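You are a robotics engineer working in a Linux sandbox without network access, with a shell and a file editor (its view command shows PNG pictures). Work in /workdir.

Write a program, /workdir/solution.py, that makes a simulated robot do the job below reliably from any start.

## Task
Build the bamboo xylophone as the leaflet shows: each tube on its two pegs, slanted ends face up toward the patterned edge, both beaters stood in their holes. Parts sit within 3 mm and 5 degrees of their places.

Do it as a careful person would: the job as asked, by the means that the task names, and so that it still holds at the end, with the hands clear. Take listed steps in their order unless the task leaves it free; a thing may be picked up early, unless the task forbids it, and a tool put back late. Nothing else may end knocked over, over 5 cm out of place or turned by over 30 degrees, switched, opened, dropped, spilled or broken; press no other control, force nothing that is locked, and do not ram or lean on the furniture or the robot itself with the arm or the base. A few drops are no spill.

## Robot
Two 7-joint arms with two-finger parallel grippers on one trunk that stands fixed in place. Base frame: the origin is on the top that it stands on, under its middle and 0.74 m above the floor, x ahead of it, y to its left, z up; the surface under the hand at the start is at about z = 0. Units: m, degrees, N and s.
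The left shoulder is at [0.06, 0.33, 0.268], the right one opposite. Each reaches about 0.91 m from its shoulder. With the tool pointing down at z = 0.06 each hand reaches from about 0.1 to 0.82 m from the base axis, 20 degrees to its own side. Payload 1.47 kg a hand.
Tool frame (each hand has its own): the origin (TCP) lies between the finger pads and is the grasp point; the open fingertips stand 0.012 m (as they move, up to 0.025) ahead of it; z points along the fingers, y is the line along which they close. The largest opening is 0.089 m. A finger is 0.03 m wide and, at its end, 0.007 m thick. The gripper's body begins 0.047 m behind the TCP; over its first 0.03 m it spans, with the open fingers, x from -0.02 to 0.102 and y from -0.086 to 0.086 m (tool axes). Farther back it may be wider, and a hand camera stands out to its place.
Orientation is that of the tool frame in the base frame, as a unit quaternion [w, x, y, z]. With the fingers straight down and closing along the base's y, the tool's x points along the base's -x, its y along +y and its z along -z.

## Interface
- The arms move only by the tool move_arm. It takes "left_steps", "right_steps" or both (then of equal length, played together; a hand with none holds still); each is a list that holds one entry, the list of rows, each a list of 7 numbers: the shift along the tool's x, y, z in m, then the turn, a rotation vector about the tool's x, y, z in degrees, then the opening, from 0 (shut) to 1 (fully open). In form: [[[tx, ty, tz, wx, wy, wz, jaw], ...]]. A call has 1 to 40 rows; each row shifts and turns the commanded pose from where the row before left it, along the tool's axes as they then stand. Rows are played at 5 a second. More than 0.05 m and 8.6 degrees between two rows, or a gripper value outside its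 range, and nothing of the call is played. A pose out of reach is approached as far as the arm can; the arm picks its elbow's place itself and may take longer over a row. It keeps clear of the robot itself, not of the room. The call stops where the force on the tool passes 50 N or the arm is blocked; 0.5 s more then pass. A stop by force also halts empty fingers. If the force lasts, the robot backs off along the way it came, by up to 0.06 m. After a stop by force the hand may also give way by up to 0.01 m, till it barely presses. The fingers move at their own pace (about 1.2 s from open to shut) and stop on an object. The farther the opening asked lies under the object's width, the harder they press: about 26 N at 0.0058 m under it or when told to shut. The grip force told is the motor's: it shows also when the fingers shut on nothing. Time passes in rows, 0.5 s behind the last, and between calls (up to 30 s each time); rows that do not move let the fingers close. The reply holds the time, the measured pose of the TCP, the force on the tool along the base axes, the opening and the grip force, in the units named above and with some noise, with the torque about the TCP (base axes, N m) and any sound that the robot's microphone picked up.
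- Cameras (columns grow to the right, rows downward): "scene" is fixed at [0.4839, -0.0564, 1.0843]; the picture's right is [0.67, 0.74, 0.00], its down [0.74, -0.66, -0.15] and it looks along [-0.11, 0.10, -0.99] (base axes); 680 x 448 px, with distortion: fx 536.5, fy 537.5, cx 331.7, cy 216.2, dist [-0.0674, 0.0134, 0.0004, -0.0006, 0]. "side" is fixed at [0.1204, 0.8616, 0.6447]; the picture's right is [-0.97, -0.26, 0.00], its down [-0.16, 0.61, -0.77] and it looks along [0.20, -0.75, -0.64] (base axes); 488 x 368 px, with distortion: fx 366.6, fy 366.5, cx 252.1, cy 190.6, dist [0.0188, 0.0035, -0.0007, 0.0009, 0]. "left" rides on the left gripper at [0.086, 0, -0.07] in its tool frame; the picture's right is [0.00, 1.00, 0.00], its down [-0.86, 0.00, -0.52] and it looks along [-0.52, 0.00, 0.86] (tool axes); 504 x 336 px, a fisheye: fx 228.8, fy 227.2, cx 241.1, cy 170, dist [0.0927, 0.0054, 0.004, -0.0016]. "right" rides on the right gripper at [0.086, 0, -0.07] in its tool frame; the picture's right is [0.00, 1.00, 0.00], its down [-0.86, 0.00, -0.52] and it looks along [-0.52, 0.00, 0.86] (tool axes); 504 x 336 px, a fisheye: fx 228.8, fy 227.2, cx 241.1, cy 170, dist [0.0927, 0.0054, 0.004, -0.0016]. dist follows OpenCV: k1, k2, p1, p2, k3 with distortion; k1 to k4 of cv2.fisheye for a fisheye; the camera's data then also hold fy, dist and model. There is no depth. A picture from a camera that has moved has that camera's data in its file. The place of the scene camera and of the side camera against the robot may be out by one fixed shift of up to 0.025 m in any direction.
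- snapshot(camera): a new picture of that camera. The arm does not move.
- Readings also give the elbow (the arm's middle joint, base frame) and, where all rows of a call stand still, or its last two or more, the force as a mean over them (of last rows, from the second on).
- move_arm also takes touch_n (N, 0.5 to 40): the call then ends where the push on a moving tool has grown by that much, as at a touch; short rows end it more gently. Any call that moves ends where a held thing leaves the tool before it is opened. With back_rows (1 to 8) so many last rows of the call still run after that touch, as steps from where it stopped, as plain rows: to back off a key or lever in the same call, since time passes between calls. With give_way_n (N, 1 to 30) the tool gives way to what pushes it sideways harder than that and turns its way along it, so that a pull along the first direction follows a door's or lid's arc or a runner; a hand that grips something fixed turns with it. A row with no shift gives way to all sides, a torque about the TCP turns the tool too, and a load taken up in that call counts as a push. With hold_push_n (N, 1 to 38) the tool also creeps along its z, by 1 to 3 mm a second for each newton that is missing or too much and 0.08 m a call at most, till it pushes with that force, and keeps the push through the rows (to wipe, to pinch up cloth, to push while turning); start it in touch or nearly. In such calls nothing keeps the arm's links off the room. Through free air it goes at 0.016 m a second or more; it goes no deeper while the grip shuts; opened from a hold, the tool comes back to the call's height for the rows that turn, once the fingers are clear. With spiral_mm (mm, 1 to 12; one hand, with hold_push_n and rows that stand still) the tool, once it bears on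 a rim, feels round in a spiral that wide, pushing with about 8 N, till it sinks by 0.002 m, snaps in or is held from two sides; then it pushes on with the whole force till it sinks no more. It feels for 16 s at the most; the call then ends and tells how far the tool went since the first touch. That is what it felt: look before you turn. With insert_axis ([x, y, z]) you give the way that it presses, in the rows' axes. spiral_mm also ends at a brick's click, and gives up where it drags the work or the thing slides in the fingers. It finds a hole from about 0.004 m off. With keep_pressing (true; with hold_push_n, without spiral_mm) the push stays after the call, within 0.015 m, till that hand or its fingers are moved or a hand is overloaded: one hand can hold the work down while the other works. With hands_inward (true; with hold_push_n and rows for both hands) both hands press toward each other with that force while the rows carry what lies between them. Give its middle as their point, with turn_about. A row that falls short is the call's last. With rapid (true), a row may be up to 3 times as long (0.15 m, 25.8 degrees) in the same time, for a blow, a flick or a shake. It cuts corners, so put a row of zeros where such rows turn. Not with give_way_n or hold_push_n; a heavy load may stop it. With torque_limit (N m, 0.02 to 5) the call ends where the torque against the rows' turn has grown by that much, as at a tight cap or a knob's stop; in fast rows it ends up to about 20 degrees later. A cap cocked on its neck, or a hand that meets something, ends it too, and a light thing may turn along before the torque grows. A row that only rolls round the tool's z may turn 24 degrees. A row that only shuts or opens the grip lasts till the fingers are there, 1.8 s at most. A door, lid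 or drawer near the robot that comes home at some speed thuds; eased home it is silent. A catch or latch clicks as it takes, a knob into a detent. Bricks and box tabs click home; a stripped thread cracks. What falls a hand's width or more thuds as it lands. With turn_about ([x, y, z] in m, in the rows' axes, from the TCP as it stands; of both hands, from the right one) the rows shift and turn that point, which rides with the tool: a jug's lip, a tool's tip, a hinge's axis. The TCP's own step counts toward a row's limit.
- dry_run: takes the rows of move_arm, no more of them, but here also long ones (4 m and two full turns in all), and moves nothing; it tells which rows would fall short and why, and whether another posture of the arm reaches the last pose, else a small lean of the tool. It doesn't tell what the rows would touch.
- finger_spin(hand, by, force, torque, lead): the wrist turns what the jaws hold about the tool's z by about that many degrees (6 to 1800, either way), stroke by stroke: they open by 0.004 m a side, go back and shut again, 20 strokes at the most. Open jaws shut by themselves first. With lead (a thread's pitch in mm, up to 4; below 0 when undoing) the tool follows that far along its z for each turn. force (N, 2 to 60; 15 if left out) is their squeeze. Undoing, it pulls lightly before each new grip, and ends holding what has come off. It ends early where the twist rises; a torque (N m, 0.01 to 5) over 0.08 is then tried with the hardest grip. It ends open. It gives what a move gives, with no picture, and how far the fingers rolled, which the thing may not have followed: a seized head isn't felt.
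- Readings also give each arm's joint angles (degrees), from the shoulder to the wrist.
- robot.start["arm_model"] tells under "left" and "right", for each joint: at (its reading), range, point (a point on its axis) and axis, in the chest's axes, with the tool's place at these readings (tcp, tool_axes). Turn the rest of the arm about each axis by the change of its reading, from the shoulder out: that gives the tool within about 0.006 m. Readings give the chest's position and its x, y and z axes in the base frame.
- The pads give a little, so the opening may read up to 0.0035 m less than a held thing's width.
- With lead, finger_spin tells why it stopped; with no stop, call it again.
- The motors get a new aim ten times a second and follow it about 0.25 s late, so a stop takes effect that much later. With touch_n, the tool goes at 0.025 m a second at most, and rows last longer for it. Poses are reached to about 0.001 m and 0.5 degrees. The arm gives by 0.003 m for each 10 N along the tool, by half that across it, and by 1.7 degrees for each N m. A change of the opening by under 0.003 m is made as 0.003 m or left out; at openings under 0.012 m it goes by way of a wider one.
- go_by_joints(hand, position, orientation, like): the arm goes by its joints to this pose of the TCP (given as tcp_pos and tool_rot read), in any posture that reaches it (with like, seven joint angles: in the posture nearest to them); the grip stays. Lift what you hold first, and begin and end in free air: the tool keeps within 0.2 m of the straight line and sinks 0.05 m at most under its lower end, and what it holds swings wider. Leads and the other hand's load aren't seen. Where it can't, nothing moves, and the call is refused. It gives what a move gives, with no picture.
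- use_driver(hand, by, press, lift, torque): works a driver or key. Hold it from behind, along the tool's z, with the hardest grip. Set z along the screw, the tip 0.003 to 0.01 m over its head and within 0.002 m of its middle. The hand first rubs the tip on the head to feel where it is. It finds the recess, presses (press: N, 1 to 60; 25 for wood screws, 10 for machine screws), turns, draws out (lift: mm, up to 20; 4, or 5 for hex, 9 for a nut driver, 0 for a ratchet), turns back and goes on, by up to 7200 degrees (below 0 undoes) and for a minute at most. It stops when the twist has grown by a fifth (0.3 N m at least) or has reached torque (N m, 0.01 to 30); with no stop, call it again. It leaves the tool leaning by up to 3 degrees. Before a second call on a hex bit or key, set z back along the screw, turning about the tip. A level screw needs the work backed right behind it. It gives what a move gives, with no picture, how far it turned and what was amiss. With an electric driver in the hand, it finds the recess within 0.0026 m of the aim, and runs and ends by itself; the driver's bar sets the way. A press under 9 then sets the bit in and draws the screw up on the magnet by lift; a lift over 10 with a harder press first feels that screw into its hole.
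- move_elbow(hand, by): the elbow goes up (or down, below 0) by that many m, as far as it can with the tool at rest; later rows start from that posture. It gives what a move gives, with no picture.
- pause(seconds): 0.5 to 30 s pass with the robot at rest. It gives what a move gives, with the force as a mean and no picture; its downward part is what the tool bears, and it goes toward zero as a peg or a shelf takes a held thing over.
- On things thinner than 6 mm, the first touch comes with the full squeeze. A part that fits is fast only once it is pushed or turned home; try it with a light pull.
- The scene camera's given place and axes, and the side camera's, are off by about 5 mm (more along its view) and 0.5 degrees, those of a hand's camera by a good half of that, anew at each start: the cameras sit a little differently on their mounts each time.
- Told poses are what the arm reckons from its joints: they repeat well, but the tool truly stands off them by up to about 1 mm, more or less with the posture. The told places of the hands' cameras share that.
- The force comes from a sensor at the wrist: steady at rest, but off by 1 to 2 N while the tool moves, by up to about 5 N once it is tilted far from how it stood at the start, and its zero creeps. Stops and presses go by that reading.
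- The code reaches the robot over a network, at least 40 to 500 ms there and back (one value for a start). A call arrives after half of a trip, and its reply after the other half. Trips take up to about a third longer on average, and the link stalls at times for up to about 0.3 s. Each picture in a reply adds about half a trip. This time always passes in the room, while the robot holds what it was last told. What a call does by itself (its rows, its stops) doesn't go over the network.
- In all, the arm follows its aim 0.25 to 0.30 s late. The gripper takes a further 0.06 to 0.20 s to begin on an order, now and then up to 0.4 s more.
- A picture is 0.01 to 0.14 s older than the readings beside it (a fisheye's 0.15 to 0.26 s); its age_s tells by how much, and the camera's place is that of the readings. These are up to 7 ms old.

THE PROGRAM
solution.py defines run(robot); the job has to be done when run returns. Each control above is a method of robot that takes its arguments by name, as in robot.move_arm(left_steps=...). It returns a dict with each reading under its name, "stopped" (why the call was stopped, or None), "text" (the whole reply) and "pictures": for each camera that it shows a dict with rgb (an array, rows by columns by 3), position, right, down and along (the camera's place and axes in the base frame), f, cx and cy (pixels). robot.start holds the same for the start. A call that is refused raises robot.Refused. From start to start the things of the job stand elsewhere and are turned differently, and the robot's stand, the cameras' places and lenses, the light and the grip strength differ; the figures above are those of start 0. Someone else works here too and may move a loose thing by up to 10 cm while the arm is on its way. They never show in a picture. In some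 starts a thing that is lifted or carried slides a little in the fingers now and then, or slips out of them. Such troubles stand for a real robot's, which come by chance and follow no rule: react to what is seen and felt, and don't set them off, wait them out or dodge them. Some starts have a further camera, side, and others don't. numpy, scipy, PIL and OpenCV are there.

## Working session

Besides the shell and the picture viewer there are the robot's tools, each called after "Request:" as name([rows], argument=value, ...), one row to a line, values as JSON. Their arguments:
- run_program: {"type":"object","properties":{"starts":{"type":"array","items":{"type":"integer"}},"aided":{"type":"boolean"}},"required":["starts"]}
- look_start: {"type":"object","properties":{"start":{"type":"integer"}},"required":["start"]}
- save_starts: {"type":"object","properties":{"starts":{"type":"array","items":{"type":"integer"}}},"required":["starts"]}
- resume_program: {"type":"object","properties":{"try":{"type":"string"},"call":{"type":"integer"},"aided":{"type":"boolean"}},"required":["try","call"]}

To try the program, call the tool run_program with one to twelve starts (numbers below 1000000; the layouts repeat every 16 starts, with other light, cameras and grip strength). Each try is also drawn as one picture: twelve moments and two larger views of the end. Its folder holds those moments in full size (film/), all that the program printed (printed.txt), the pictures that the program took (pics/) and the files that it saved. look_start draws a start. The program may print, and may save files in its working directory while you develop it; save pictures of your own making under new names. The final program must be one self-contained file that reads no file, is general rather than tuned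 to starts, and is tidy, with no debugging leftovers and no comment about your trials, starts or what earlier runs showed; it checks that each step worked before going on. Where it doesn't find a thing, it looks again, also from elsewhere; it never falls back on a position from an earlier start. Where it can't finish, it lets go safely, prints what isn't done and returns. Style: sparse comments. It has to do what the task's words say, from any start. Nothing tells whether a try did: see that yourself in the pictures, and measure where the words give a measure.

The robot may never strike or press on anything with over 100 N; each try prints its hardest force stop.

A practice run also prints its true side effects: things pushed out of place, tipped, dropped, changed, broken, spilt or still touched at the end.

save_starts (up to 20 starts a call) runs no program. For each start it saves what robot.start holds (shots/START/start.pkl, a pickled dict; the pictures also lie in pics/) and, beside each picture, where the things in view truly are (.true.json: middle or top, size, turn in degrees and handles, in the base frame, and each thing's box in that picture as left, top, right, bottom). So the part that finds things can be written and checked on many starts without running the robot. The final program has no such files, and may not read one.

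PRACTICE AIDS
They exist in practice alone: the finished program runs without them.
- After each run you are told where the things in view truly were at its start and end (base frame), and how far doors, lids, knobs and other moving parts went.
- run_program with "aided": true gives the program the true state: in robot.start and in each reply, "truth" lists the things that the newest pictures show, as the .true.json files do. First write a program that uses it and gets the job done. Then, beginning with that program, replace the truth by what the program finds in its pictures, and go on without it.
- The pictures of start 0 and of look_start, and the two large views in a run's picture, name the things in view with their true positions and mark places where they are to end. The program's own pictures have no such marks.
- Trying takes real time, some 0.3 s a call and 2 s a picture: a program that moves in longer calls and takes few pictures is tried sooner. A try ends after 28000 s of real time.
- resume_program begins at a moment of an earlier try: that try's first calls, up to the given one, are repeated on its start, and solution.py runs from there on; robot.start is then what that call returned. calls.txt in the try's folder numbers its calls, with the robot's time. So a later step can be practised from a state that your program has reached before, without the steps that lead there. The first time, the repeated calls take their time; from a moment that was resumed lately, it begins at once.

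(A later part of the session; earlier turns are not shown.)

```bash
cd /workdir && wc -l p1_geom.py p2_vision.py p3_motion.py p4_job.py p5_dev.py && cat p4_job.py
```

```text
  279 p1_geom.py
  386 p2_vision.py
  259 p3_motion.py
  728 p4_job.py
   72 p5_dev.py
 1724 total
# ---------------------------------------------------------------- the job

ON_TABLE = (4, 4, 0.5, 0.12, 0.12, 2)
PROBES = 0.0013 * np.array([(0, 0), (0, 0), (1, 0), (-1, 0), (0, 1), (0, -1), (2, 0), (-2, 0), (1, 1), (-1, -1), (1, -1), (-1, 1)])
# The robot's own columns, and the far side of the table where other kits lie.
KEEP_OUT = np.vstack([np.c_[grid([0.06], [-0.33, 0.33], np.arange(0, 0.2, 0.02)), [0.065, *[0.053] * 9] * 2],
                      np.c_[grid([0.06], [-0.33, 0.33], [0.22, 0.26, 0.3]), [0.08] * 6],
                      np.c_[grid([0], [0], np.arange(0, 0.3, 0.03)), [0.055] * 10],
                      np.c_[grid([0.69, 0.74], np.linspace(-0.6, 0.6, 25), [0.02, 0.07, 0.12]), [0.029] * 150]])


def flat(pose):
    return shift(pose[:3, 3] * (1, 1, 0)) @ turn(Z * heading(pose))


def along(origin, axis):
    """A frame with x along an axis and y level."""
    return frame(origin, axis, Z - axis[2] * axis)


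def on(base, place):
    return place if base is None else None if base.pose is None else base.pose @ place


def lean(tool):
    """How far the line along which the fingers close is off level."""
    return np.degrees(np.arcsin(tool[2, 1]))


def backed_off(tool, distance):
    """The tool moved upward within the plane of its fingers or, if it leans far, straight back."""
    return shift(distance * (-tool[:3, 2] if tilt(tool) < 147 else unit(Z - tool[2, 1] * tool[:3, 1]))) @ tool


class Grasp:
    """A tool pose in a part's stance. The fingertips' lower corner reaches `depth` under the frame `at`."""

    def __init__(self, at, yaw, pitch, depth, width, awkward, slack=0.012, seats=True):
        tips = downward((0.015 * np.sin(np.radians(abs(pitch))) - depth) * Z, yaw, pitch)
        self.pose, self.pivot = at @ tips @ shift(-fingertip(width) * Z), at @ turn(Z * yaw)
        self.width, self.opening, self.release = width, width + slack, width + 0.005
        self.awkward, self.seats = awkward + (0.012 - slack) * 300, seats


class Part:
    """A thing of the job. Its place is kept relative to the base that it sits on, if there is one."""
    telling, spin = 0, 1.5

    def __init__(self, name, shape, seats=()):
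        self.name, self.shape, self.seats = name, shape, seats
        self.place = self.base = None
        self.last_seen = 0.3 * X

    @property
    def pose(self):
        return on(self.base, self.place)

    def put(self, place, base=None):
        self.place, self.base = place, base
        if place is not None:
            self.last_seen = apply(self.pose, self.shape.centre)

    def correct(self, pose):
        self.put(pose if self.base is None else inv(self.base.pose) @ pose, self.base)

    def balls(self, pose=None):
        return np.c_[apply(self.pose if pose is None else pose, self.shape.balls[:, :3]), self.shape.balls[:, 3]]

    def stance(self):
        """The frame that the grasps refer to."""
        return self.pose @ shift(self.shape.centre)

    def laid_flat(self):
        attitude = inv(self.stance()) @ self.pose
        balls = self.balls(attitude)
        return shift((balls[:, 3] - balls[:, 2]).max() * Z) @ attitude

    def showing(self):
        return self.shape

    def play_at_rest(self):
        """A frame on the part, how far it may be off in that frame's axes, and steps to try."""
        return inv(self.pose) @ self.stance(), (4, 4, 0.6, self.spin, 0.4, 3), []

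    def play_in_hand(self, pivot, view):
        slides = [(x, 0, z, 0, pitch, 0) for x, z, pitch in product((0.004, -0.004), (0, -0.005), (4, -4, 11, -11))]
        return pivot, (1.5, 0.7, 1.5, self.spin, 2, 1), slides

    def shows_in_hand(self, found):
        return found[0] > 0.2


class Tube(Part):
    depth, spin = PEG_TIP[0] - CUSHION[0], 8

    def stance(self):
        return along(self.pose[:3, 3], self.pose[:3, 0])

    def roll(self):
        return rotvec(inv(self.stance()) @ self.pose)[0]

    def grasps(self):
        for yaw, pitch, roll, x, slack in product((0, 180), (0, 15, -15, 30, -30), (0, 8, -8, 16, -16), (0, 0.035, -0.035), (0.012, 0.006)):
            yield Grasp(shift(x * X) @ turn(X * roll), yaw, pitch, min(0.006, 0.008 - 0.00035 * abs(roll)), 2 * TUBE_RADIUS,
                        abs(pitch) / 10 + abs(roll) / 8 + abs(x) * 50, slack, not x and abs(roll - self.roll()) < 7)


class Post(Part):
    """A part that stands in holes. If it has fallen over, it is taken by an upright member, with the hand leaning."""

    def stance(self):
        return super().stance() if tilt(self.pose) < 30 else along(apply(self.pose, self.neck), self.pose[:3, 2])

    def grasps(self):
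        if tilt(self.pose) < 30:
            yield from self.upright_grasps()
            return
        for slack in (0.012, 0.006):
            for pitch in (45, 35, 55):
                corner = shift(-0.015 * np.cos(np.radians(pitch)) * X)
                yield Grasp(corner, 0, -pitch, self.bite, self.width, abs(pitch - 45) / 10, slack)
            for yaw, pitch in product((0, 180), (0, 10, -10)):
                yield Grasp(np.eye(4), yaw, pitch, self.bite, self.width, abs(pitch) / 10, slack, seats=False)


class Trestle(Post):
    depth, neck, width, bite = BOARD_TOP - TRESTLE_FOOT, np.array([0.07, 0, 0.05]), 0.0126, 0.0045

    def upright_grasps(self):
        for yaw, pitch in product((0, 180), (0, 15, -15, 30, -30)):
            yield Grasp(np.eye(4), yaw, pitch, 0.01, 0.0116, abs(pitch) / 10 + (yaw == 180))


class Beater(Post):
    depth, neck, width, bite = BOARD_TOP - BEATER_FOOT, BEATER_HEAD * Z, 0.016, 0.0063
    telling, head = 1, head_shape()

    def upright_grasps(self):
        for yaw, pitch in product(range(0, 360, 45), (0, 15, -15, 30, -30)):
            yield Grasp(np.eye(4), yaw, pitch, 0.007, self.width, abs(pitch) / 10)

    def foot_height(self):
        return apply(self.pose, BEATER_FOOT * Z)[2]

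    def in_hole(self):
        return tilt(self.pose) < 30 and self.foot_height() < BOARD_TOP - self.depth / 2

    def showing(self):
        return self.head if self.in_hole() else self.shape

    def play_at_rest(self):
        if not self.in_hole():
            return super().play_at_rest()
        return shift(0.0125 * Z), (0.1, 0.1, 0.01, 4, 4, 0.01), grid([0], [0], [0], [-5, 0, 5], [-5, 0, 5], [0])

    def play_in_hand(self, pivot, view):
        """One picture doesn't tell how far off so small a thing is, so that distance is kept."""
        head = centres(self.shape, self.pose)
        slides = grid([-0.004, 0, 0.004], [0], [0], [0], [-11, -5, 0, 5, 11], [0])
        return inv(self.pose) @ frame(head, view.tool[:3, 0], head - view.eye), (2, 0.7, 0.01, 1, 2, 1), slides

    def shows_in_hand(self, found):
        return found[1 if self.in_hole() else 2] > 0.3

    def feel(self, eye):
        """Corrects the distance from the camera by the height at which the foot has met the board or the hole's floor."""
        height, sight = self.foot_height(), unit(centres(self.shape, self.pose) - eye)
        level = BEATER_FOOT if self.in_hole() else np.clip(height, BOARD_TOP - 0.003, BOARD_TOP)
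        print('   felt', height * 1000, level * 1000)  #D
        self.put(shift(sight * np.clip(level - height, -0.007, 0.007) * sight[2] / max(sight[2] ** 2, 0.25)) @ self.pose)


class Hold:
    """A part in a hand: its pose in the tool frame, and where it came from."""

    def __init__(self, part, arm, grasp):
        self.part, self.arm, self.grasp = part, arm, grasp
        self.origin = part.place, part.base
        self.pivot = inv(part.pose) @ part.stance() @ grasp.pivot
        self.pose = inv(arm.pose) @ part.pose
        self.pose[1, 3] -= (inv(arm.pose) @ part.stance() @ grasp.pose)[1, 3]

    def take(self, pose):
        self.pose = inv(self.arm.pose) @ pose
        self.part.put(pose)

    def tool_at(self, pose):
        return pose @ inv(self.pose)


class Job:
    def __init__(self, robot):
        self.arms, self.refusal = [Arm(robot, 'right'), Arm(robot, 'left')], robot.Refused
        self.board, self.stand = Part('board', board_shape()), Part('stand', stand_shape())
        rails = [frame(np.r_[np.mean(holes, 0), 0], np.r_[np.subtract(*holes[::-1]), 0], Z) for holes in LEG_HOLES]
        holes = [shift([x, y, 0]) @ turn(Z * yaw) for x, y in BEATER_HOLES for yaw in range(0, 360, 45)]
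        pegs = [frame(apply(rails[0], [x, 0, z + TUBE_RADIUS]) * (1, 0, 1), -Y, Z) for x, z in zip(PEG_X, CUSHION)]
        self.trestles = [Trestle(f'trestle {k + 1}', trestle_shape(), rails) for k in range(2)]
        self.tubes = [Tube(f'{NAMES[k]} tube', tube_shape(k), [pegs[k]]) for k in range(8)]
        self.beaters = [Beater(f'beater {k + 1}', beater_shape(), holes) for k in range(2)]
        self.parts = self.trestles + self.tubes + self.beaters
        self.fixed, self.hold, self.surveys, self.calibrated, self.failed = KEEP_OUT, None, 0, False, []

    def room(self, without=None):
        things = [self.board, self.stand] + self.parts
        return Room(np.vstack([self.fixed] + [p.balls() for p in things if p.pose is not None and p is not without]))

    def rods(self, *without):
        return np.vstack([NO_RODS] + [placed_rods(p.shape, p.pose) for p in self.parts if p.pose is not None and p not in without])

    def members(self, base):
        return [p for p in self.parts if p.base is base]

    def to_do(self):
        return [p for p in self.parts if p.base is not self.board]

    # ---- getting about

    def rise(self, arm):
        if arm.pose[2, 3] > TRAVEL_HEIGHT - 0.005:
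            return
        room = self.room()
        for entry in self.entries(arm, arm.aim):
            way = self.way_down(entry, arm.aim, room, arm.jaw, strict=False)
            if way and arm.follow(arm.joints, way[::-1], room) is not None and arm.can_follow(way[::-1]):
                arm.move(way[::-1])
                break
        if arm.pose[2, 3] < TRAVEL_HEIGHT - 0.005:
            print('   no planned way up')  #D
            arm.move([shift((TRAVEL_HEIGHT - arm.aim[2, 3]) * Z) @ arm.aim])

    def take_turn(self, arm):
        """Parks the other arm and lifts this one to the travel height."""
        for other in self.arms:
            self.rise(other)
            if other is not arm and not other.parked:
                other.parked = other.jump(downward((0, 0.8 * other.side, 0.45), 180 + 97 * other.side))

    @staticmethod
    def entries(arm, pose):
        """Poses at the travel height from which to go down to this one."""
        out = (pose[:3, 3] - arm.shoulder) * (1, 1, 0)
        for inward, sideways in ((0, 0), (0.06, 0), (0.03, 0.07), (0.03, -0.07), (0.14, 0), (-0.06, 0)):
            place = (np.clip(norm(out), 0.22, 0.56) - inward) * unit(out) + sideways * np.cross(Z, unit(out))
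            yield shift(place - out + (TRAVEL_HEIGHT - pose[2, 3]) * Z) @ pose

    @staticmethod
    def way_down(entry, pose, room, opening, strict=True):
        least = min(0.008, room.clearance(pose, opening) - 0.001)
        for above in (0.06, 0.15, 0) if least > 0.002 or not strict else ():
            way = [entry, backed_off(pose, min(above, entry[2, 3] - pose[2, 3])), pose]
            poses = line_of_poses(*way[:2], 0.02, 10) + line_of_poses(*way[1:], 0.02, 10)
            if all(room.clearance(p, opening) >= least for p in poses):
                return way

    def ways_to(self, arm, pose, opening):
        """Yields ways down to a pose, with the joint angles at their top and at their end."""
        room = self.room()
        for entry in self.entries(arm, pose):
            way = self.way_down(entry, pose, room, opening)
            for joints in arm.postures(entry)[:16:15] if way else []:
                last = arm.follow(joints, way, room)
                if last is not None:
                    yield way, joints, last

    def visit(self, arm, pose):
        """Takes the empty hand to a pose and returns the views from the travel height and from there."""
        self.take_turn(arm)
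        for way, joints, _ in islice(self.ways_to(arm, pose, arm.jaw), 4):
            if arm.jump(way[0], joints) and arm.can_follow(way):
                high = arm.look()
                arm.move(way)
                return [high, arm.look()]
        return []

    def look_closely(self, arm, point):
        """Looks at a place from two opposite sides, each time from high up and from near by."""
        arm.grip(WIDEST)
        room, out, options = self.room(), (point - arm.shoulder) * (1, 1, 0), []
        middle = point - unit(out) * (norm(out) - np.clip(norm(out), 0.27, 0.55))
        for height, yaw in product((0.14, 0.18, 0.22), range(0, 180, 30)):
            pair = [downward(middle + height * Z, yaw + side) for side in (0, 180)]
            options.append((height - min(min(room.clearance(p, WIDEST) for p in pair), 0.05) * 2, pair))
        for _, pair in sorted(options, key=lambda option: option[0]):
            if all(next(self.ways_to(arm, pose, WIDEST), None) for pose in pair):
                break
        return [self.visit(arm, pose) for pose in pair]

    def survey(self):
        """Looks over the whole table, each time from somewhat other places."""
        views, offset = {}, [(0, 0, 0), (0.03, 0.1, 0), (-0.05, -0.06, 0)][self.surveys % 3]
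        self.surveys += 1
        for arm in self.arms:
            self.take_turn(arm)
            arm.grip(WIDEST)
            tool = downward(0 * Z, 90 * arm.side, -31)
            views[arm] = []
            for eye in np.array([(0.26, -0.1, 0.48), (0.46, 0.12, 0.48), (0.44, 0.42, 0.48), (0.26, 0.66, 0.48)]) + offset:
                if arm.jump(shift(eye * (1, arm.side, 1) - apply(tool, [0.086, 0, -0.07])) @ tool):
                    views[arm].append(arm.look())
        return views

    # ---- finding things

    def check_base(self, base, views, whole=True):
        """Corrects the pose of the board or the stand; tells whether it still shows there."""
        members = self.members(base) if whole else []
        pose, found = fit(base.shape, flat(base.pose), views, ON_TABLE, self.rods(*members), [(p.shape, p.place) for p in members],
                          reaches=(6, 4, 2, 2))
        print('   base', base.name, show(inv(base.pose) @ pose), found)  #D
        if found[0] > 0.45:
            base.put(pose)
        return found[0] > 0.45

    def find_base(self, base, views, least=0.45):
        if base.place is not None and self.check_base(base, views):
            return True
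        members = [(p.shape, p.place) for p in self.members(base)]
        for score, pose in search_level(combined(base.shape, members), views, BOARD_TOP, 0.015):
            fits = [fit(base.shape, pose @ turn(Z * yaw), views, (8, 8, 1, 0.2, 0.2, 4), members=members) for yaw in (0, 180)]
            pose, found = max(fits, key=lambda item: item[1].sum())
            print('   found', base.name, round(score, 2), show(pose), found, fits[0][1], fits[1][1])  #D
< truncated lines 330-466 >
    def picks(self, part, grasps):
        """The grasps that an arm can reach, each with its cost, the arm and the joint angles, the best first."""
        room, picks = self.room(part), []
        for grasp in grasps:
            tool = part.stance() @ grasp.pose
            space = [room.clearance(backed_off(tool, distance), grasp.opening) for distance in (0.003, 0.05)]
            for arm in self.arms if min(space) > 0.001 else []:
                failures = sum(p is part and a is arm and np.allclose(g.pose, grasp.pose) for p, a, g in self.failed)
                for joints in arm.postures(tool)[:1]:
                    cramped = max(0.02 - space[1], 0) * 150
                    picks.append((grasp.awkward + cramped + arm.strain(joints) + 0.3 * arm.parked + 2 * failures, arm, grasp, joints))
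        return sorted(picks, key=lambda pick: pick[0])

    def hidden(self, beater, pose, camera):
        """Whether something stands between a camera and the hole that a beater is to go into."""
        rods = self.rods(beater)
        hole, eye = apply(pose, BOARD_TOP * Z), camera[:3, 3] + beater.depth * Z
        return (segment_gap(hole, eye, rods[:, :3], rods[:, 3:6]) < rods[:, 6] + 0.008).any()

    def plans(self, part, places, base):
        """Yields an arm, a grasp, the way down to it with its first posture, and a place that can be reached with it."""
        room, options, tried = self.room(part), [], []
        picks = self.picks(part, [grasp for grasp in part.grasps() if grasp.seats or base is None])
        for arm in self.arms:
            for cost, _, grasp, first in [pick for pick in picks if pick[1] is arm][:24]:
                hold = inv(part.pose) @ part.stance() @ grasp.pose
                for k, place in enumerate(places):
                    target = on(base, place) @ hold
                    for last in arm.postures(target)[:1] if room.clearance(target, grasp.release) > -0.001 else []:
                        extra = k / 20 if base is None else 3 * (part in self.beaters and self.hidden(part, base.pose @ place, target @ arm.mount))
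                        options.append((cost + arm.strain(last) + abs(last[6] - first[6]) / 200 + extra, arm, grasp, hold, place))
        print('   options', len(picks), len(options))  #D
        for cost, arm, grasp, hold, place in sorted(options, key=lambda option: option[0]):
            tool, target = part.pose @ hold, on(base, place) @ hold
            lifted, over = backed_off(tool, 0.035), shift((part.depth + 0.015) * Z) @ target
            if tried.count((arm, grasp)) < 3:
                tried.append((arm, grasp))
                for way, top, joints in islice(self.ways_to(arm, backed_off(tool, 0.075), grasp.opening), 1):
                    joints = arm.follow(joints, [tool, lifted], room)
                    route = joints is not None and next(find_routes(arm, joints, room, lifted, over, grasp.width, part.balls(inv(hold))), None)
                    if route and arm.follow(route[1], [target], room) is not None:
                        print('   plan', base is not None, arm.name, show(grasp.pose), round(cost, 2), top, route[1], 'height %.2f' % max(p[2, 3] for p in route[0]))  #D
                        tried += [(arm, grasp)] * 3
                        yield arm, grasp, way, top, place

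    # ---- handling

    def approach(self, part, arm, grasp, way, top):
        """Goes down to just above a grasp, measuring the part on the way; tells whether the arm could."""
        self.take_turn(arm)
        arm.grip(grasp.opening)
        if not arm.jump(way[0], top) or not arm.can_follow(way + [part.stance() @ grasp.pose]):
            return False
        arm.go(way)
        planned = part.pose
        for height in (0.03, 0.015):
            if not self.check_part(part, [arm.look()], part in self.tubes) or gap(planned, part.pose)[1] > 18:
                raise Setback(f'the {part.name} does not lie as it did')
            arm.go([backed_off(part.stance() @ grasp.pose, height)], step=0.01, touch_n=5)
        return True

    def pick(self, part, arm, grasp):
        arm.go([part.stance() @ grasp.pose], step=0.005, touch_n=4)
        print('   at pick', show(inv(part.stance() @ grasp.pose) @ arm.pose), arm.force)  #D
        self.hold = Hold(part, arm, grasp)
        arm.grip(0)
        print('   gripped', arm.opening, arm.force, show(inv(part.stance() @ grasp.pose) @ arm.pose))  #D
        if not -0.004 < arm.opening - grasp.width < 0.002:
            self.let_go(grasp.opening)
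            raise Setback(f'the {part.name} was missed')
        part.put(part.pose)
        arm.go([backed_off(arm.aim, 0.018)], step=0.004)
        arm.go([backed_off(arm.aim, 0.017)])
        self.check_hold()

    def check_hold(self):
        """Measures how the part sits in the fingers, where it may have slid, and returns the picture."""
        hold, part, arm = self.hold, self.hold.part, self.hold.arm
        view = arm.look()
        part.put(arm.pose @ hold.pose)
        if arm.opening < 0.005:
            self.hold = None
            part.put(None)
            raise Setback(f'the {part.name} slipped out')
        pivot, spreads, slides = part.play_in_hand(hold.pivot, view)
        pose, found = track(part.showing(), [part.pose] + [nudged(part.pose, pivot, slide) for slide in slides], [view], spreads,
                            self.rods(part, *self.trestles), pivot)
        print('   held', show(inv(part.pose @ pivot) @ pose @ pivot), found, arm.opening)  #D
        hold.take(pose if part.shows_in_hand(found) else part.pose)
        return view

    def carry(self, place, base):
        hold, part, arm = self.hold, self.hold.part, self.hold.arm
        target = hold.tool_at(on(base, place))
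        over = shift((part.depth + 0.015) * Z) @ target
        if part in self.trestles and base is self.board:
            over = shift(-0.015 * np.sign(place[1, 3]) * base.pose[:3, 1]) @ over
        for poses, _ in find_routes(arm, arm.joints, self.room(part), arm.aim, over, hold.grasp.width, part.balls(hold.pose)):
            if arm.can_follow(poses[len(poses) % 2::2][-38:] + [target]):
                return arm.go(poses)
        raise Setback(f'there is no way to carry the {part.name}')

    def let_go(self, opening):
        arm, self.hold = self.hold.arm, None
        arm.grip(opening)
        arm.go([backed_off(arm.aim, 0.05)], step=0.01)

    def lay_down(self, place):
        hold = self.hold
        self.check_hold()
        target = hold.tool_at(place)
        hold.arm.move([shift(-0.004 * Z) @ target], step=0.003, touch_n=3)
        print('   laid', show(inv(target) @ hold.arm.pose), hold.arm.force)  #D
        hold.part.put(hold.arm.pose @ hold.pose)
        self.let_go(hold.grasp.opening)

    def sight(self, seat, base):
        """Measures the held part and its seat in one picture, and returns the seat's pose."""
        part, views = self.hold.part, [self.check_hold()]
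        if not (part not in self.tubes and self.check_base(base, views, whole=False) or self.check_base(base, views)):
            raise Setback(f'the {base.name} is not where it was')
        print('   align', show(inv(base.pose @ seat) @ part.pose))  #D
        return base.pose @ seat

    def insert(self, seat, base):
        """Lowers the held part into a seat; if it meets a rim, it is lifted and tried a little to the side."""
        hold, part, arm = self.hold, self.hold.part, self.hold.arm
        hover = shift((part.depth + 0.004) * Z)
        for x, y in PROBES:
            arm.go([shift(0.002 * Z) @ hover @ hold.tool_at(self.sight(seat, base))], step=0.01, touch_n=5)
            goal = self.sight(seat, base)
            target = hold.tool_at(goal)
            target = shift(x * np.cross(target[:3, 1], Z) + y * target[:3, 1]) @ target
            arm.go([hover @ target], step=0.005)
            stopped = arm.move([shift(-0.007 * Z) @ target], step=0.0015, touch_n=3)
            print('   down', x, y, (arm.pose - target)[:3, 3] * 1000, arm.force, stopped and stopped[:80])  #D
            if stopped and part in self.beaters:
                part.put(arm.pose @ hold.pose)
                part.feel(apply(arm.pose, arm.mount[:3, 3]))
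                hold.take(part.pose)
            self.check_hold()
            print('   is at', show(inv(goal) @ part.pose))  #D
            if (apply(inv(goal) @ part.pose, part.shape.feet) - part.shape.feet)[:, 2].max() < 0.006:
                if part in self.beaters:
                    self.rest_in_corner(goal, base)
                part.put(seat, base)
                return self.let_go(hold.grasp.release)
            arm.go([shift(part.depth / 2 * Z) @ arm.aim, shift(0.011 * Z) @ hover @ target], step=0.005)
        raise Setback(f'the {part.name} does not go into its seat')

    def rest_in_corner(self, goal, base):
        """Let go upright, a beater would topple in its wide, square hole; so it is first eased into a corner."""
        hold, arm = self.hold, self.hold.arm
        corner, foot = base.pose[:3, :3] @ (-1, -1, 0), apply(goal, BEATER_FOOT * Z)
        head = centres(hold.part.shape, goal) + 0.0011 * corner
        swing = np.degrees(np.cross(Z, head - 0.0033 * corner - centres(hold.part.shape, hold.part.pose)) / (BEATER_HEAD - BEATER_FOOT))
        lifted = shift(0.002 * Z) @ arm.aim
        arm.go([lifted, shift(foot + 0.0033 * corner) @ turn(swing) @ shift(-foot) @ lifted], step=0.001)
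        offset = (head - centres(hold.part.shape, arm.pose @ hold.pose)) * (1, 1, 0)
        print('   corner', swing, offset * 1000, arm.force)  #D
        arm.go([shift(offset - 0.0035 * Z) @ arm.aim], step=0.001)
        print('   corner', (head - centres(hold.part.shape, arm.pose @ hold.pose)) * 1000, arm.force, corner)  #D

    def deliver(self, place, base):
        part, arm = self.hold.part, self.hold.arm
        self.carry(place, base)
        self.lay_down(place) if base is None else self.insert(place, base)
        self.confirm(part, arm)

    def confirm(self, part, arm, twisted=False):
        views = [arm.look()]
        if part.base is not None:
            self.check_base(part.base, views, whole=False)
        if not self.check_part(part, views, twisted):
            raise Setback(f'the {part.name} did not stay where it was put')

    def put_back(self):
        """Returns a part that is still held to where it came from or, failing that, sets it down where it is."""
        try:
            if self.hold:
                self.check_hold()
                self.deliver(*self.hold.origin)
        except Setback as setback:
            print(setback)
        if self.hold:
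            arm = self.hold.arm
            arm.move([shift(-arm.aim[2, 3] * Z) @ arm.aim], step=0.004, touch_n=3)
            self.hold.part.put(arm.pose @ self.hold.pose)
            self.let_go(self.hold.grasp.opening)

    def transfer(self, part, places, base):
        for arm, grasp, way, top, place in islice(self.plans(part, places, base), 12):
            if self.approach(part, arm, grasp, way, top):
                self.failed.append((part, arm, grasp))
                self.pick(part, arm, grasp)
                self.deliver(place, base)
                self.failed.pop()
                return True
        return False

    def roll(self, tube):
        """Rolls a tube under the fingertips, by one stroke toward where its cut faces up."""
        room, across = self.room(tube), tube.stance()[:3, 1]
        for angle in sorted(360 * np.arange(-1, 2) - tube.roll(), key=abs):
            way_over = np.linspace(0, -TUBE_RADIUS * np.radians(angle), 6)[1:]
            if not 10 < abs(angle) < 370 or min(room.gaps(tube.balls(shift(y * across) @ tube.pose)).min() for y in way_over) < 0.002:
                continue
            angle /= np.ceil(abs(angle) / 100)
            travel = -TUBE_RADIUS * np.radians(angle)
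            stroke = shift(2 * travel * across)
            presses = [Grasp(shift([x, -travel / 2, 0]), yaw, 0, -TUBE_RADIUS, 0.03, abs(x) * 50, 0) for yaw in (90, -90) for x in (0, 0.02, -0.02)]
            for _, arm, press, _ in self.picks(tube, presses):
                start = tube.stance() @ press.pose
                way, top, joints = next(self.ways_to(arm, backed_off(start, 0.075), press.opening), [None] * 3)
                clear = way and room.clearance(stroke @ start, press.opening) > 0.003
                if clear and arm.follow(joints, [start, stroke @ start], room) is not None and self.approach(tube, arm, press, way, top):
                    print('   rolling', tube.roll(), angle)  #D
                    arm.move([backed_off(tube.stance() @ press.pose, -0.003)], step=0.002, touch_n=2)
                    print('   touch', show(inv(tube.stance() @ press.pose) @ arm.pose), arm.force)  #D
                    arm.move([arm.aim] * 3 + [stroke @ arm.aim], step=0.002, hold_push_n=4)
                    print('   stroke', show(inv(tube.stance() @ press.pose) @ arm.pose), arm.force)  #D
                    arm.go([backed_off(arm.aim, 0.05)], step=0.01)
                    tube.put(shift(travel * across) @ tube.pose @ turn(X * angle))
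                    self.confirm(tube, arm, twisted=True)
                    return True
        return False

    def seat(self, part):
        """Takes a part to its seat; if need be it is first rolled over or laid in a better place."""
        for _ in range(8):
            print('==', part.name, self.arms[0].reply['t'], self.arms[1].reply['t'])  #D
            if part.pose is None:
                raise Setback(f'the {part.name} was not found')
            level = part in self.tubes and abs(part.pose[2, 0]) < 0.03 and part.pose[2, 3] < 0.03
            lying = part in self.tubes or tilt(part.pose) > 30
            moved = (self.transfer(part, self.free_seats(part), self.board)
                     or level and abs(part.roll()) > 10 and self.roll(part)
                     or lying and self.transfer(part, self.free_spots(part), None))
            if part.base is self.board:
                return
            if not moved:
                break
        raise Setback(f'no arm can take the {part.name} to its seat')

    def build(self):
        part = None
        for _ in range(16):
            try:
                self.put_back()
                self.take_stock(part) if self.calibrated else self.get_to_know()
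                if not self.to_do():
                    break
                for part in self.to_do():
                    self.seat(part)
                part = None
            except (Setback, self.refusal) as setback:
                print(f'{setback}; looking again')


def run(robot):
    job = Job(robot)
    job.build()
    try:
        job.put_back()
        job.take_turn(None)
    except (Setback, robot.Refused) as setback:
        print(setback)
    missing = ', '.join(part.name for part in job.to_do())
    print(f'Not in place: {missing}.' if missing else 'The xylophone is built.')
```

```bash
cd /workdir && cat p3_motion.py && cat p5_dev.py && cat mk.sh && cat rs.py && cat t5.py
```

```text
# ---------------------------------------------------------------- moving

UPPER_ARM, FOREARM, HAND = np.array([[0.0525, 0, 0.293], [-0.0775, 0, 0.3426], [-0.076, 0, 0.2468]])
JOINT_LOW = np.array([-175, -116, -175, 35, -175, -95, -175])
JOINT_HIGH = np.array([175, 118, 175, 181, 175, 178, 175])
WIDEST = 0.089
TRAVEL_HEIGHT = 0.37
BODY_BOXES = np.array([[[-0.035, -0.055, -0.16], [0.035, 0.055, -0.047]], [[-0.057, -0.02, -0.125], [-0.03, 0.02, -0.082]],
                       [[0.076, -0.018, -0.1], [0.114, 0.018, -0.063]], [[0.035, -0.016, -0.128], [0.085, 0.016, -0.08]]])


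class Setback(Exception):
    """A step did not go as planned."""


def about_z(angle):
    c, s, o = np.cos(angle), np.sin(angle), 0 * angle
    return np.stack([c, -s, o, s, c, o, o, o, o + 1], -1).reshape(np.shape(angle) + (3, 3))


def about_y(angle):
    c, s, o = np.cos(angle), np.sin(angle), 0 * angle
    return np.stack([c, o, s, o, o + 1, o, -s, o, c], -1).reshape(np.shape(angle) + (3, 3))


def line_of_poses(a, b, step, angle):
    vector = rotvec(inv(a) @ b)
    count = int(max(norm(b[:3, 3] - a[:3, 3]) / step, norm(vector) / angle)) + 1
    return [shift(t * (b - a)[:3, 3]) @ a @ turn(t * vector) for t in np.arange(1, count + 1) / count]


class Room:
    """Everything to keep clear of, as balls (rows of x, y, z and radius)."""

    def __init__(self, balls):
        self.balls, self.tree, self.wide = balls, cKDTree(balls[:, :3]), balls[balls[:, 3] > 0.03]

    def clearance(self, tool, opening, load=None):
        """The least gap to the hand and to the balls that it holds (given in the tool frame)."""
        boxes = np.vstack([finger_boxes(opening), BODY_BOXES])
        balls = self.balls[self.tree.query_ball_point(apply(tool, [0.02, 0, -0.07]), 0.24)]
        local = ((balls[:, :3] - tool[:3, 3]) @ tool[:3, :3])[:, None]
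        gaps = norm(np.maximum(np.maximum(boxes[:, 0] - local, local - boxes[:, 1]), 0), axis=-1) - balls[:, 3:]
        lowest = tool[2, 3] + (boxes * tool[2, :3]).min(1).sum(1).min()
        least = min(gaps.min(initial=0.1), lowest)
        if load is not None:
            load = np.c_[apply(tool, load[:, :3]), load[:, 3]]
            least = min(least, self.gaps(load).min(), (load[:, 2] - load[:, 3]).min())
        return least

    def gaps(self, balls):
        distance, near = self.tree.query(balls[:, :3], 6)
        wide = norm(balls[:, None, :3] - self.wide[:, :3], axis=-1) - self.wide[:, 3]
        return np.c_[distance - self.balls[near, 3], wide].min(1) - balls[:, 3]

    def spares(self, tool, elbow, wrist):
        """Whether the arm's links keep off the room (the robot keeps off itself)."""
        balls = self.balls[(self.balls[:, 2] > 0.05) & (self.balls[:, 3] < 0.03)]
        flange, top = apply(tool, [[0, 0, -0.17], [0, 0, -0.26]])
        for a, b, radius in ((flange, top, 0.047), (top, wrist, 0.055), (wrist, elbow, 0.07)):
            along = np.clip(dot(balls[:, :3] - a, b - a) / dot(b - a, b - a), 0, 1)[:, None]
            if (norm(a + along * (b - a) - balls[:, :3], axis=1) < radius + balls[:, 3]).any() or b[2] < radius + 0.01:
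                return False
        return True


class Arm:
    def __init__(self, robot, name):
        self.robot, self.name = robot, name
        self.side = 1 if name == 'left' else -1
        self.shoulder = np.array([0.06, 0.33 * self.side, 0.268])
        self.signs = np.array([-self.side, 1] * 3 + [-self.side])
        self.read(robot.start)
        self.aim, self.jaw, self.parked = self.pose, WIDEST, False
        picture = robot.start['pictures'][name]
        self.mount = inv(self.pose) @ frame(picture['position'], picture['right'], np.array(picture['along']))

    def read(self, reply):
        w, x, y, z = reply[self.name + '_tool_rot']
        self.pose = shift(reply[self.name + '_tcp_pos'])
        self.pose[:3, :3] = Rotation.from_quat([x, y, z, w]).as_matrix()
        self.joints = np.array(reply[self.name + '_joint angles'])
        self.opening = reply[self.name + '_gripper_width']
        self.force = np.array(reply[self.name + '_wrist_force'])
        self.reply = reply  #D
        return reply.get('stopped')

    def chain(self, joints):
        """The tool's pose, and each joint's axis and place."""
        angles = np.radians(joints) * self.signs
        turns = about_z(angles), about_y(angles)
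        rotation, point, axes, points = np.eye(3), self.shoulder, [], []
        for k, link in enumerate((0 * Z, 0 * Z, UPPER_ARM, FOREARM, 0 * Z, HAND, 0 * Z)):
            axes.append(rotation[:, 2 - k % 2] * self.signs[k])
            points.append(point)
            rotation = rotation @ turns[k % 2][k]
            point = point + rotation @ link
        pose = shift(point)
        pose[:3, :3] = rotation * (-1, -1, 1)
        return pose, np.array(axes), np.array(points)

    def postures(self, pose):
        """Joint angles that reach a pose, the most natural first."""
        q7 = np.radians(np.tile(np.arange(-174, 175, 1.0), 2))
        hand = pose[:3, :3] @ about_z(-q7 - np.pi)
        wrist = pose[:3, 3] - hand @ HAND - self.shoulder
        upper, fore = norm(UPPER_ARM), norm(FOREARM)
        with np.errstate(invalid='ignore'):
            q4 = np.arccos((dot(wrist, wrist) - upper ** 2 - fore ** 2) / (2 * upper * fore))
            q4 += np.arctan2(UPPER_ARM[0], UPPER_ARM[2]) - np.arctan2(FOREARM[0], FOREARM[2])
            a, b = about_y(-q4) @ UPPER_ARM + FOREARM, np.einsum('nji,nj->ni', hand, wrist)
            q5 = np.arcsin(-b[:, 1] / a[:, 0])
        q5[len(q5) // 2:] = np.pi - q5[len(q5) // 2:]
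        q6 = np.arctan2(a[:, 0] * np.cos(q5), a[:, 2]) - np.arctan2(b[:, 0], b[:, 2])
        r = hand @ about_y(-q6) @ about_z(-q5) @ about_y(-q4)
        q = np.c_[np.arctan2(r[:, 1, 2], r[:, 0, 2]), np.arccos(np.clip(r[:, 2, 2], -1, 1)),
                  np.arctan2(r[:, 2, 1], -r[:, 2, 0]), q4, q5, q6, q7]
        q = wrap(np.degrees(np.vstack([q, q * (1, -1, 1, 1, 1, 1, 1) + np.pi * np.array([1, 0, 1, 0, 0, 0, 0])])) * self.signs)
        q = q[(np.minimum(q - JOINT_LOW, JOINT_HIGH - q) > 2).all(1) & (abs(q[:, [2, 4]]) < 90).all(1)]
        return q[np.argsort(self.strain(q))]

    @staticmethod
    def strain(joints):
        margin = np.minimum(joints - JOINT_LOW, JOINT_HIGH - joints)
        return (np.maximum(20 - margin, 0) ** 2).sum(-1) / 100 + (joints[..., 2] / 60) ** 2 + (joints[..., 4] / 60) ** 2

    def follow(self, joints, poses, room):
        """The joint angles after the tool has passed through these poses, or None if the arm can't do that."""
        last = self.chain(joints)[0]
        for waypoint in poses:
            for pose in line_of_poses(last, waypoint, 0.04, 12):
                for attempt in range(6):
                    tool, axes, points = self.chain(joints)
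                    error = np.r_[(pose - tool)[:3, 3], np.radians(rotvec(pose @ inv(tool)))]
                    if norm(error) < 0.003:
                        break
                    joints = joints + np.degrees(np.linalg.pinv(np.c_[np.cross(axes, tool[:3, 3] - points), axes].T) @ error)
                if attempt == 5 or (np.minimum(joints - JOINT_LOW, JOINT_HIGH - joints) < 2).any():
                    return None
                if not room.spares(tool, points[3], points[4]):
                    return None
            last = waypoint
        return joints

    def rows(self, poses, step, angle):
        rows, last = [], self.aim
        for waypoint in poses:
            for pose in line_of_poses(last, waypoint, step, angle):
                change = inv(last) @ pose
                rows.append([float(v) for v in (*change[:3, 3], *rotvec(change), self.jaw / WIDEST)])
                last = pose
        return rows

    def can_follow(self, poses):
        try:
            text = self.robot.dry_run(**{self.name + '_steps': [self.rows(poses, 1, 90)]})['text']
        except self.robot.Refused as refusal:
            text = str(refusal)
        if 'every row is in reach' not in text: print('   dry run:', text[:400])  #D
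        return 'every row is in reach' in text

    def play(self, rows, **options):
        self.parked = False
        return self.read(self.robot.move_arm(**{self.name + '_steps': [rows]}, **options))

    def move(self, poses, step=0.035, **options):
        """Goes through the poses in straight lines; returns why it stopped short, if it did."""
        rows, stopped = self.rows(poses, step, 7), None
        for first in range(0, len(rows), 40):
            stopped = stopped or self.play(rows[first:first + 40], **options)
        distance, angle = gap(self.pose, poses[-1])
        MOVES.append((self.name, self.aim, poses[-1], self.pose, stopped, options))  #D
        if (distance > 0.002 or angle > 1) and not options.get('touch_n') == 3: print('   off', show(inv(poses[-1]) @ self.pose), stopped and stopped[:200])  #D
        if not stopped and (distance > 0.012 or angle > 5):
            stopped = 'it fell short'
        self.aim = self.pose if stopped or distance > 0.002 or angle > 1.2 else poses[-1]
        return stopped

    def go(self, poses, **options):
        stopped = self.move(poses, **options)
        if stopped:
            raise Setback(f'the {self.name} arm stopped: {stopped}')

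    def jump(self, pose, joints=None, halve=True):
        """Goes by the joints, which is safe only at the travel height."""
        joints = next(iter(self.postures(pose)), None) if joints is None else joints
        if joints is None:
            return False
        x, y, z, w = Rotation.from_matrix(pose[:3, :3]).as_quat().tolist()
        try:
            reply = self.robot.go_by_joints(hand=self.name, position=pose[:3, 3].tolist(), orientation=[w, x, y, z], like=joints.tolist())
        except self.robot.Refused as refusal:
            print('   refused', show(pose), joints, refusal)  #D
            middle = (self.joints + joints) / 2
            halfway = self.chain(middle)[0]
            halfway[2, 3] = max(halfway[2, 3], TRAVEL_HEIGHT)
            return halve and self.jump(halfway, middle, False) and self.jump(pose, joints, False)
        stopped = self.read(reply)
        self.aim, self.parked = self.pose if stopped or gap(pose, self.pose)[0] > 0.003 else pose, False
        return not stopped

    def grip(self, opening):
        if opening != self.jaw:
            self.jaw = opening
            self.play(self.rows([self.aim], 1, 1))

    def look(self):
        self.read(self.robot.pause(seconds=0.5))
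        picture = self.robot.snapshot(camera=self.name)['pictures'][self.name]
        record(self, picture)  #D
        return View(picture, self.pose, self.opening, self.mount)


def find_routes(arm, joints, room, start, end, opening, load=None):
    """Yields ways from one tool pose to another, low and short ones first, each with the joint angles at its end."""
    least = np.clip(min(room.clearance(pose, opening, load) for pose in (start, end)) - 0.001, -0.002, 0.001)
    a, b = start[:3, 3], end[:3, 3]
    levels = np.unique(np.r_[a[2], b[2], np.arange(min(a[2], b[2]) + 0.025, 0.42, 0.025)])
    swing = wrap(heading(end) - heading(start))
    aside = unit(np.cross(b - a, Z))
    high_ways = []
    for detour, yaw in product((0, 0.07, -0.07, 0.15, -0.15), (swing, swing - 360 * np.sign(swing))):
        lean = rotvec(inv(turn(Z * yaw) @ start) @ end)
        count = int(max((norm(b - a) + 2 * abs(detour)) / 0.025, abs(yaw) / 10, norm(lean) / 8)) + 1
        track = [shift((a + t * (b - a) + np.sin(np.pi * t) * detour * aside) * (1, 1, 0)) @ turn(Z * yaw * t) @ shift(-a) @ start @ turn(t * lean)
                 for t in np.linspace(0, 1, count + 1)]
        if arm.follow(joints, [shift((a[2] + k / count * (b - a)[2]) * Z) @ pose for k, pose in enumerate(track)], NO_ROOM) is None:
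            continue
        margins = np.minimum(least + 0.006 * np.minimum(np.arange(count + 1), np.arange(count, -1, -1)), 0.014)
        free = np.array([[room.clearance(shift(z * Z) @ pose, opening, load) for z in levels] for pose in track]) >= margins[:, None]
        poses = [shift(levels[level] * Z) @ track[k] for k, level in lowest_way(free, levels, *np.searchsorted(levels, (a[2], b[2])))]
        last = arm.follow(joints, poses, room) if poses else None
        if last is not None:
            top = max(pose[2, 3] for pose in poses)
            if top < max(a[2], b[2]) + 0.12:
                yield poses, last
            else:
                high_ways.append((top, poses, last))
    for _, poses, last in sorted(high_ways, key=lambda way: way[0]):
        yield poses, last


def lowest_way(free, levels, first, last):
    """The lowest way through a table of free places (along the track by height), as pairs of indices."""
    ways = {first: (0, [])}
    for k, column in enumerate(free):
        runs = np.cumsum(~column)
        reached = {}
        for level in np.flatnonzero(column):
            options = [(cost + 3 * abs(levels[level] - levels[old]) + levels[level], way + [(k, old)] + [(k, level)] * int(old != level))
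                       for old, (cost, way) in ways.items() if column[old] and runs[old] == runs[level]]
            if options:
                reached[level] = min(options)
        ways = reached
    return ways[last][1] if last in ways else []


NO_ROOM = Room(np.zeros((0, 4)))



import pickle, traceback, time, base64
np.set_printoptions(precision=2, suppress=True, linewidth=170)
LOG, MOVES, JOB, STATES, TRUTH = [], [], [], {}, []
RESUME = globals().get('RESUME')
def show(pose):
    return np.r_[pose[:3, 3] * 1000, Rotation.from_matrix(pose[:3, :3]).as_euler('ZYX', degrees=True)]
def everything(j):
    return [j.board, j.stand] + j.parts
def pose_of(t):
    return None if t.base is not None and t.base.place is None else t.pose
def record(arm, picture):
    p = dict(picture); p.update(name=arm.name, pose={arm.name: (arm.pose[:3, 3], arm.pose[:3, :3])}, width={arm.name: arm.opening}, mount=arm.mount)
    j = JOB[0]
    p['parts'] = {t.name: pose_of(t) for t in everything(j)}; p['holding'] = j.hold and j.hold.pose; p['aim'] = arm.aim; p['truth'] = list(TRUTH)
    p['bases'] = {t.name: t.base and t.base.name for t in everything(j)}
    print('   [pic %d c%d t=%.0f]' % (len(LOG), arm.robot.count, arm.reply['t']), end='')
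    LOG.append(p)
def state(j):
    h = j.hold
    return dict(parts={t.name: (t.place, t.base and t.base.name) for t in everything(j)}, seen={t.name: t.last_seen for t in everything(j)},
                hold=h and dict(part=h.part.name, arm=h.arm.name, grasp=dict(vars(h.grasp)), origin=(h.origin[0], h.origin[1] and h.origin[1].name), pivot=h.pivot, pose=h.pose),
                arms=[(a.mount, a.aim, a.jaw, a.parked) for a in j.arms], surveys=j.surveys)
class Counting:
    def __init__(self, robot):
        self.robot, self.count, self.start, self.Refused = robot, RESUME['call'] if RESUME else 0, robot.start, robot.Refused
    def __getattr__(self, name):
        def call(**kw):
            if JOB and hasattr(JOB[0], 'hold'): STATES[self.count] = state(JOB[0])
            self.count += 1
            reply = getattr(self.robot, name)(**kw)
            if name == 'snapshot' and reply.get('truth'):
                j = JOB[0]; truth = reply['truth']; truth = truth['things'] if isinstance(truth, dict) else truth
                TRUTH[:] = truth
            return reply
        return call
_run, _init = run, Job.__init__
def _new(self, robot):
    JOB.append(self)
    if RESUME:
        robot.start = dict(robot.pause(seconds=0.5)); robot.start['pictures'] = {n: dict(position=[0, 0, 0], right=[1, 0, 0], along=[0, 0, 1]) for n in ('left', 'right')}
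    _init(self, robot)
    if RESUME:
        names = {t.name: t for t in everything(self)}
        for n, (place, base) in sorted(RESUME['parts'].items(), key=lambda i: i[1][1] is not None): names[n].put(place, names.get(base))
        for n, p in RESUME.get('seen', {}).items(): names[n].last_seen = p
        for a, (a.mount, aim, a.jaw, a.parked) in zip(self.arms, RESUME['arms']): a.aim = aim if gap(aim, a.pose)[0] < 0.002 else a.pose
        self.fixed, self.calibrated, self.surveys = RESUME['fixed'], True, RESUME.get('surveys', 1)
        h = RESUME.get('hold')
        if h:
            self.hold = H = Hold.__new__(Hold); H.grasp = Grasp.__new__(Grasp); vars(H.grasp).update(h['grasp'])
            H.part, H.arm, H.pivot, H.pose = names[h['part']], self.arms[h['arm'] == 'left'], h['pivot'], h['pose']
            H.origin = h['origin'][0], names.get(h['origin'][1])
        self.names = names
        if 'TEST' in globals(): TEST(self)
Job.__init__ = _new
def run(robot):
    import io, contextlib
    out = io.StringIO(); t0 = time.process_time(); robot = Counting(robot)
    with contextlib.redirect_stdout(out):
        try:
            _run(robot)
        except SystemExit:
            pass
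        except Exception:
            traceback.print_exc(file=out)
    STATES[robot.count] = state(JOB[0]); STATES['fixed'] = JOB[0].fixed
    open('dev.txt', 'w').write(out.getvalue())
    pickle.dump(LOG, open('log.pkl', 'wb')); pickle.dump(MOVES, open('moves.pkl', 'wb')); pickle.dump(STATES, open('states.pkl', 'wb'))
    lines = [l[:150] for l in out.getvalue().splitlines() if not l.startswith((' ', '=='))]
    print('\n'.join(lines[-8:])); print('cpu', round(time.process_time() - t0), 'pics', len(LOG))
#!/bin/bash
# mk.sh: dev build; mk.sh final: clean build
cd /workdir
if [ "$1" = final ]; then cat p1_geom.py p2_vision.py p3_motion.py p4_job.py | grep -v '#D$' > solution.py
else cat p1_geom.py p2_vision.py p3_motion.py p4_job.py p5_dev.py > solution.py; fi
python3 -c "import ast;ast.parse(open('solution.py').read())"
# rs.py RUN CALL [test.py]: dev solution.py that resumes with the job's state at that call
import sys,pickle,base64,os,numpy as np
run,call=sys.argv[1],int(sys.argv[2]); d=f'runs/{run}'
if os.path.exists(d+'/states.pkl'):
    S=pickle.load(open(d+'/states.pkl','rb')); st=dict(S[call],fixed=S['fixed'],call=call)
else:
    st=pickle.load(open(d+'/made.pkl','rb')); st['call']=call
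src=''.join(open(f).read() for f in ('p1_geom.py','p2_vision.py','p3_motion.py','p4_job.py'))
src+="\n\nimport pickle, base64\nRESUME = pickle.loads(base64.b64decode('%s'))\n"%base64.b64encode(pickle.dumps(st)).decode()
if len(sys.argv)>3: src+=open(sys.argv[3]).read()
open('solution.py','w').write(src+open('p5_dev.py').read())
def TEST(job):
    arm, part = job.arms[0], job.beaters[0]
    arm.go([shift([-0.06, 0.03, 0.0]) @ arm.aim])
    job.hold = None; part.put(arm.pose @ inv(arm.pose) @ part.pose); part.put(None)
    arm.grip(0.03); arm.robot.pause(seconds=3)
    views = sum(job.survey().values(), [])
    job.locate(part, views)
    st = part.stance()
    for x, yaw in ((-0.11, 90), (-0.11, 0), (-0.11, -90), (-0.06, 90), (0, 90), (0, -90)):
        pose = flat(st) @ downward([x, 0, 0.075], yaw) @ shift(0.07 * X)
        job.visit(arm, pose)
    job.take_turn(arm)
    raise SystemExit
```

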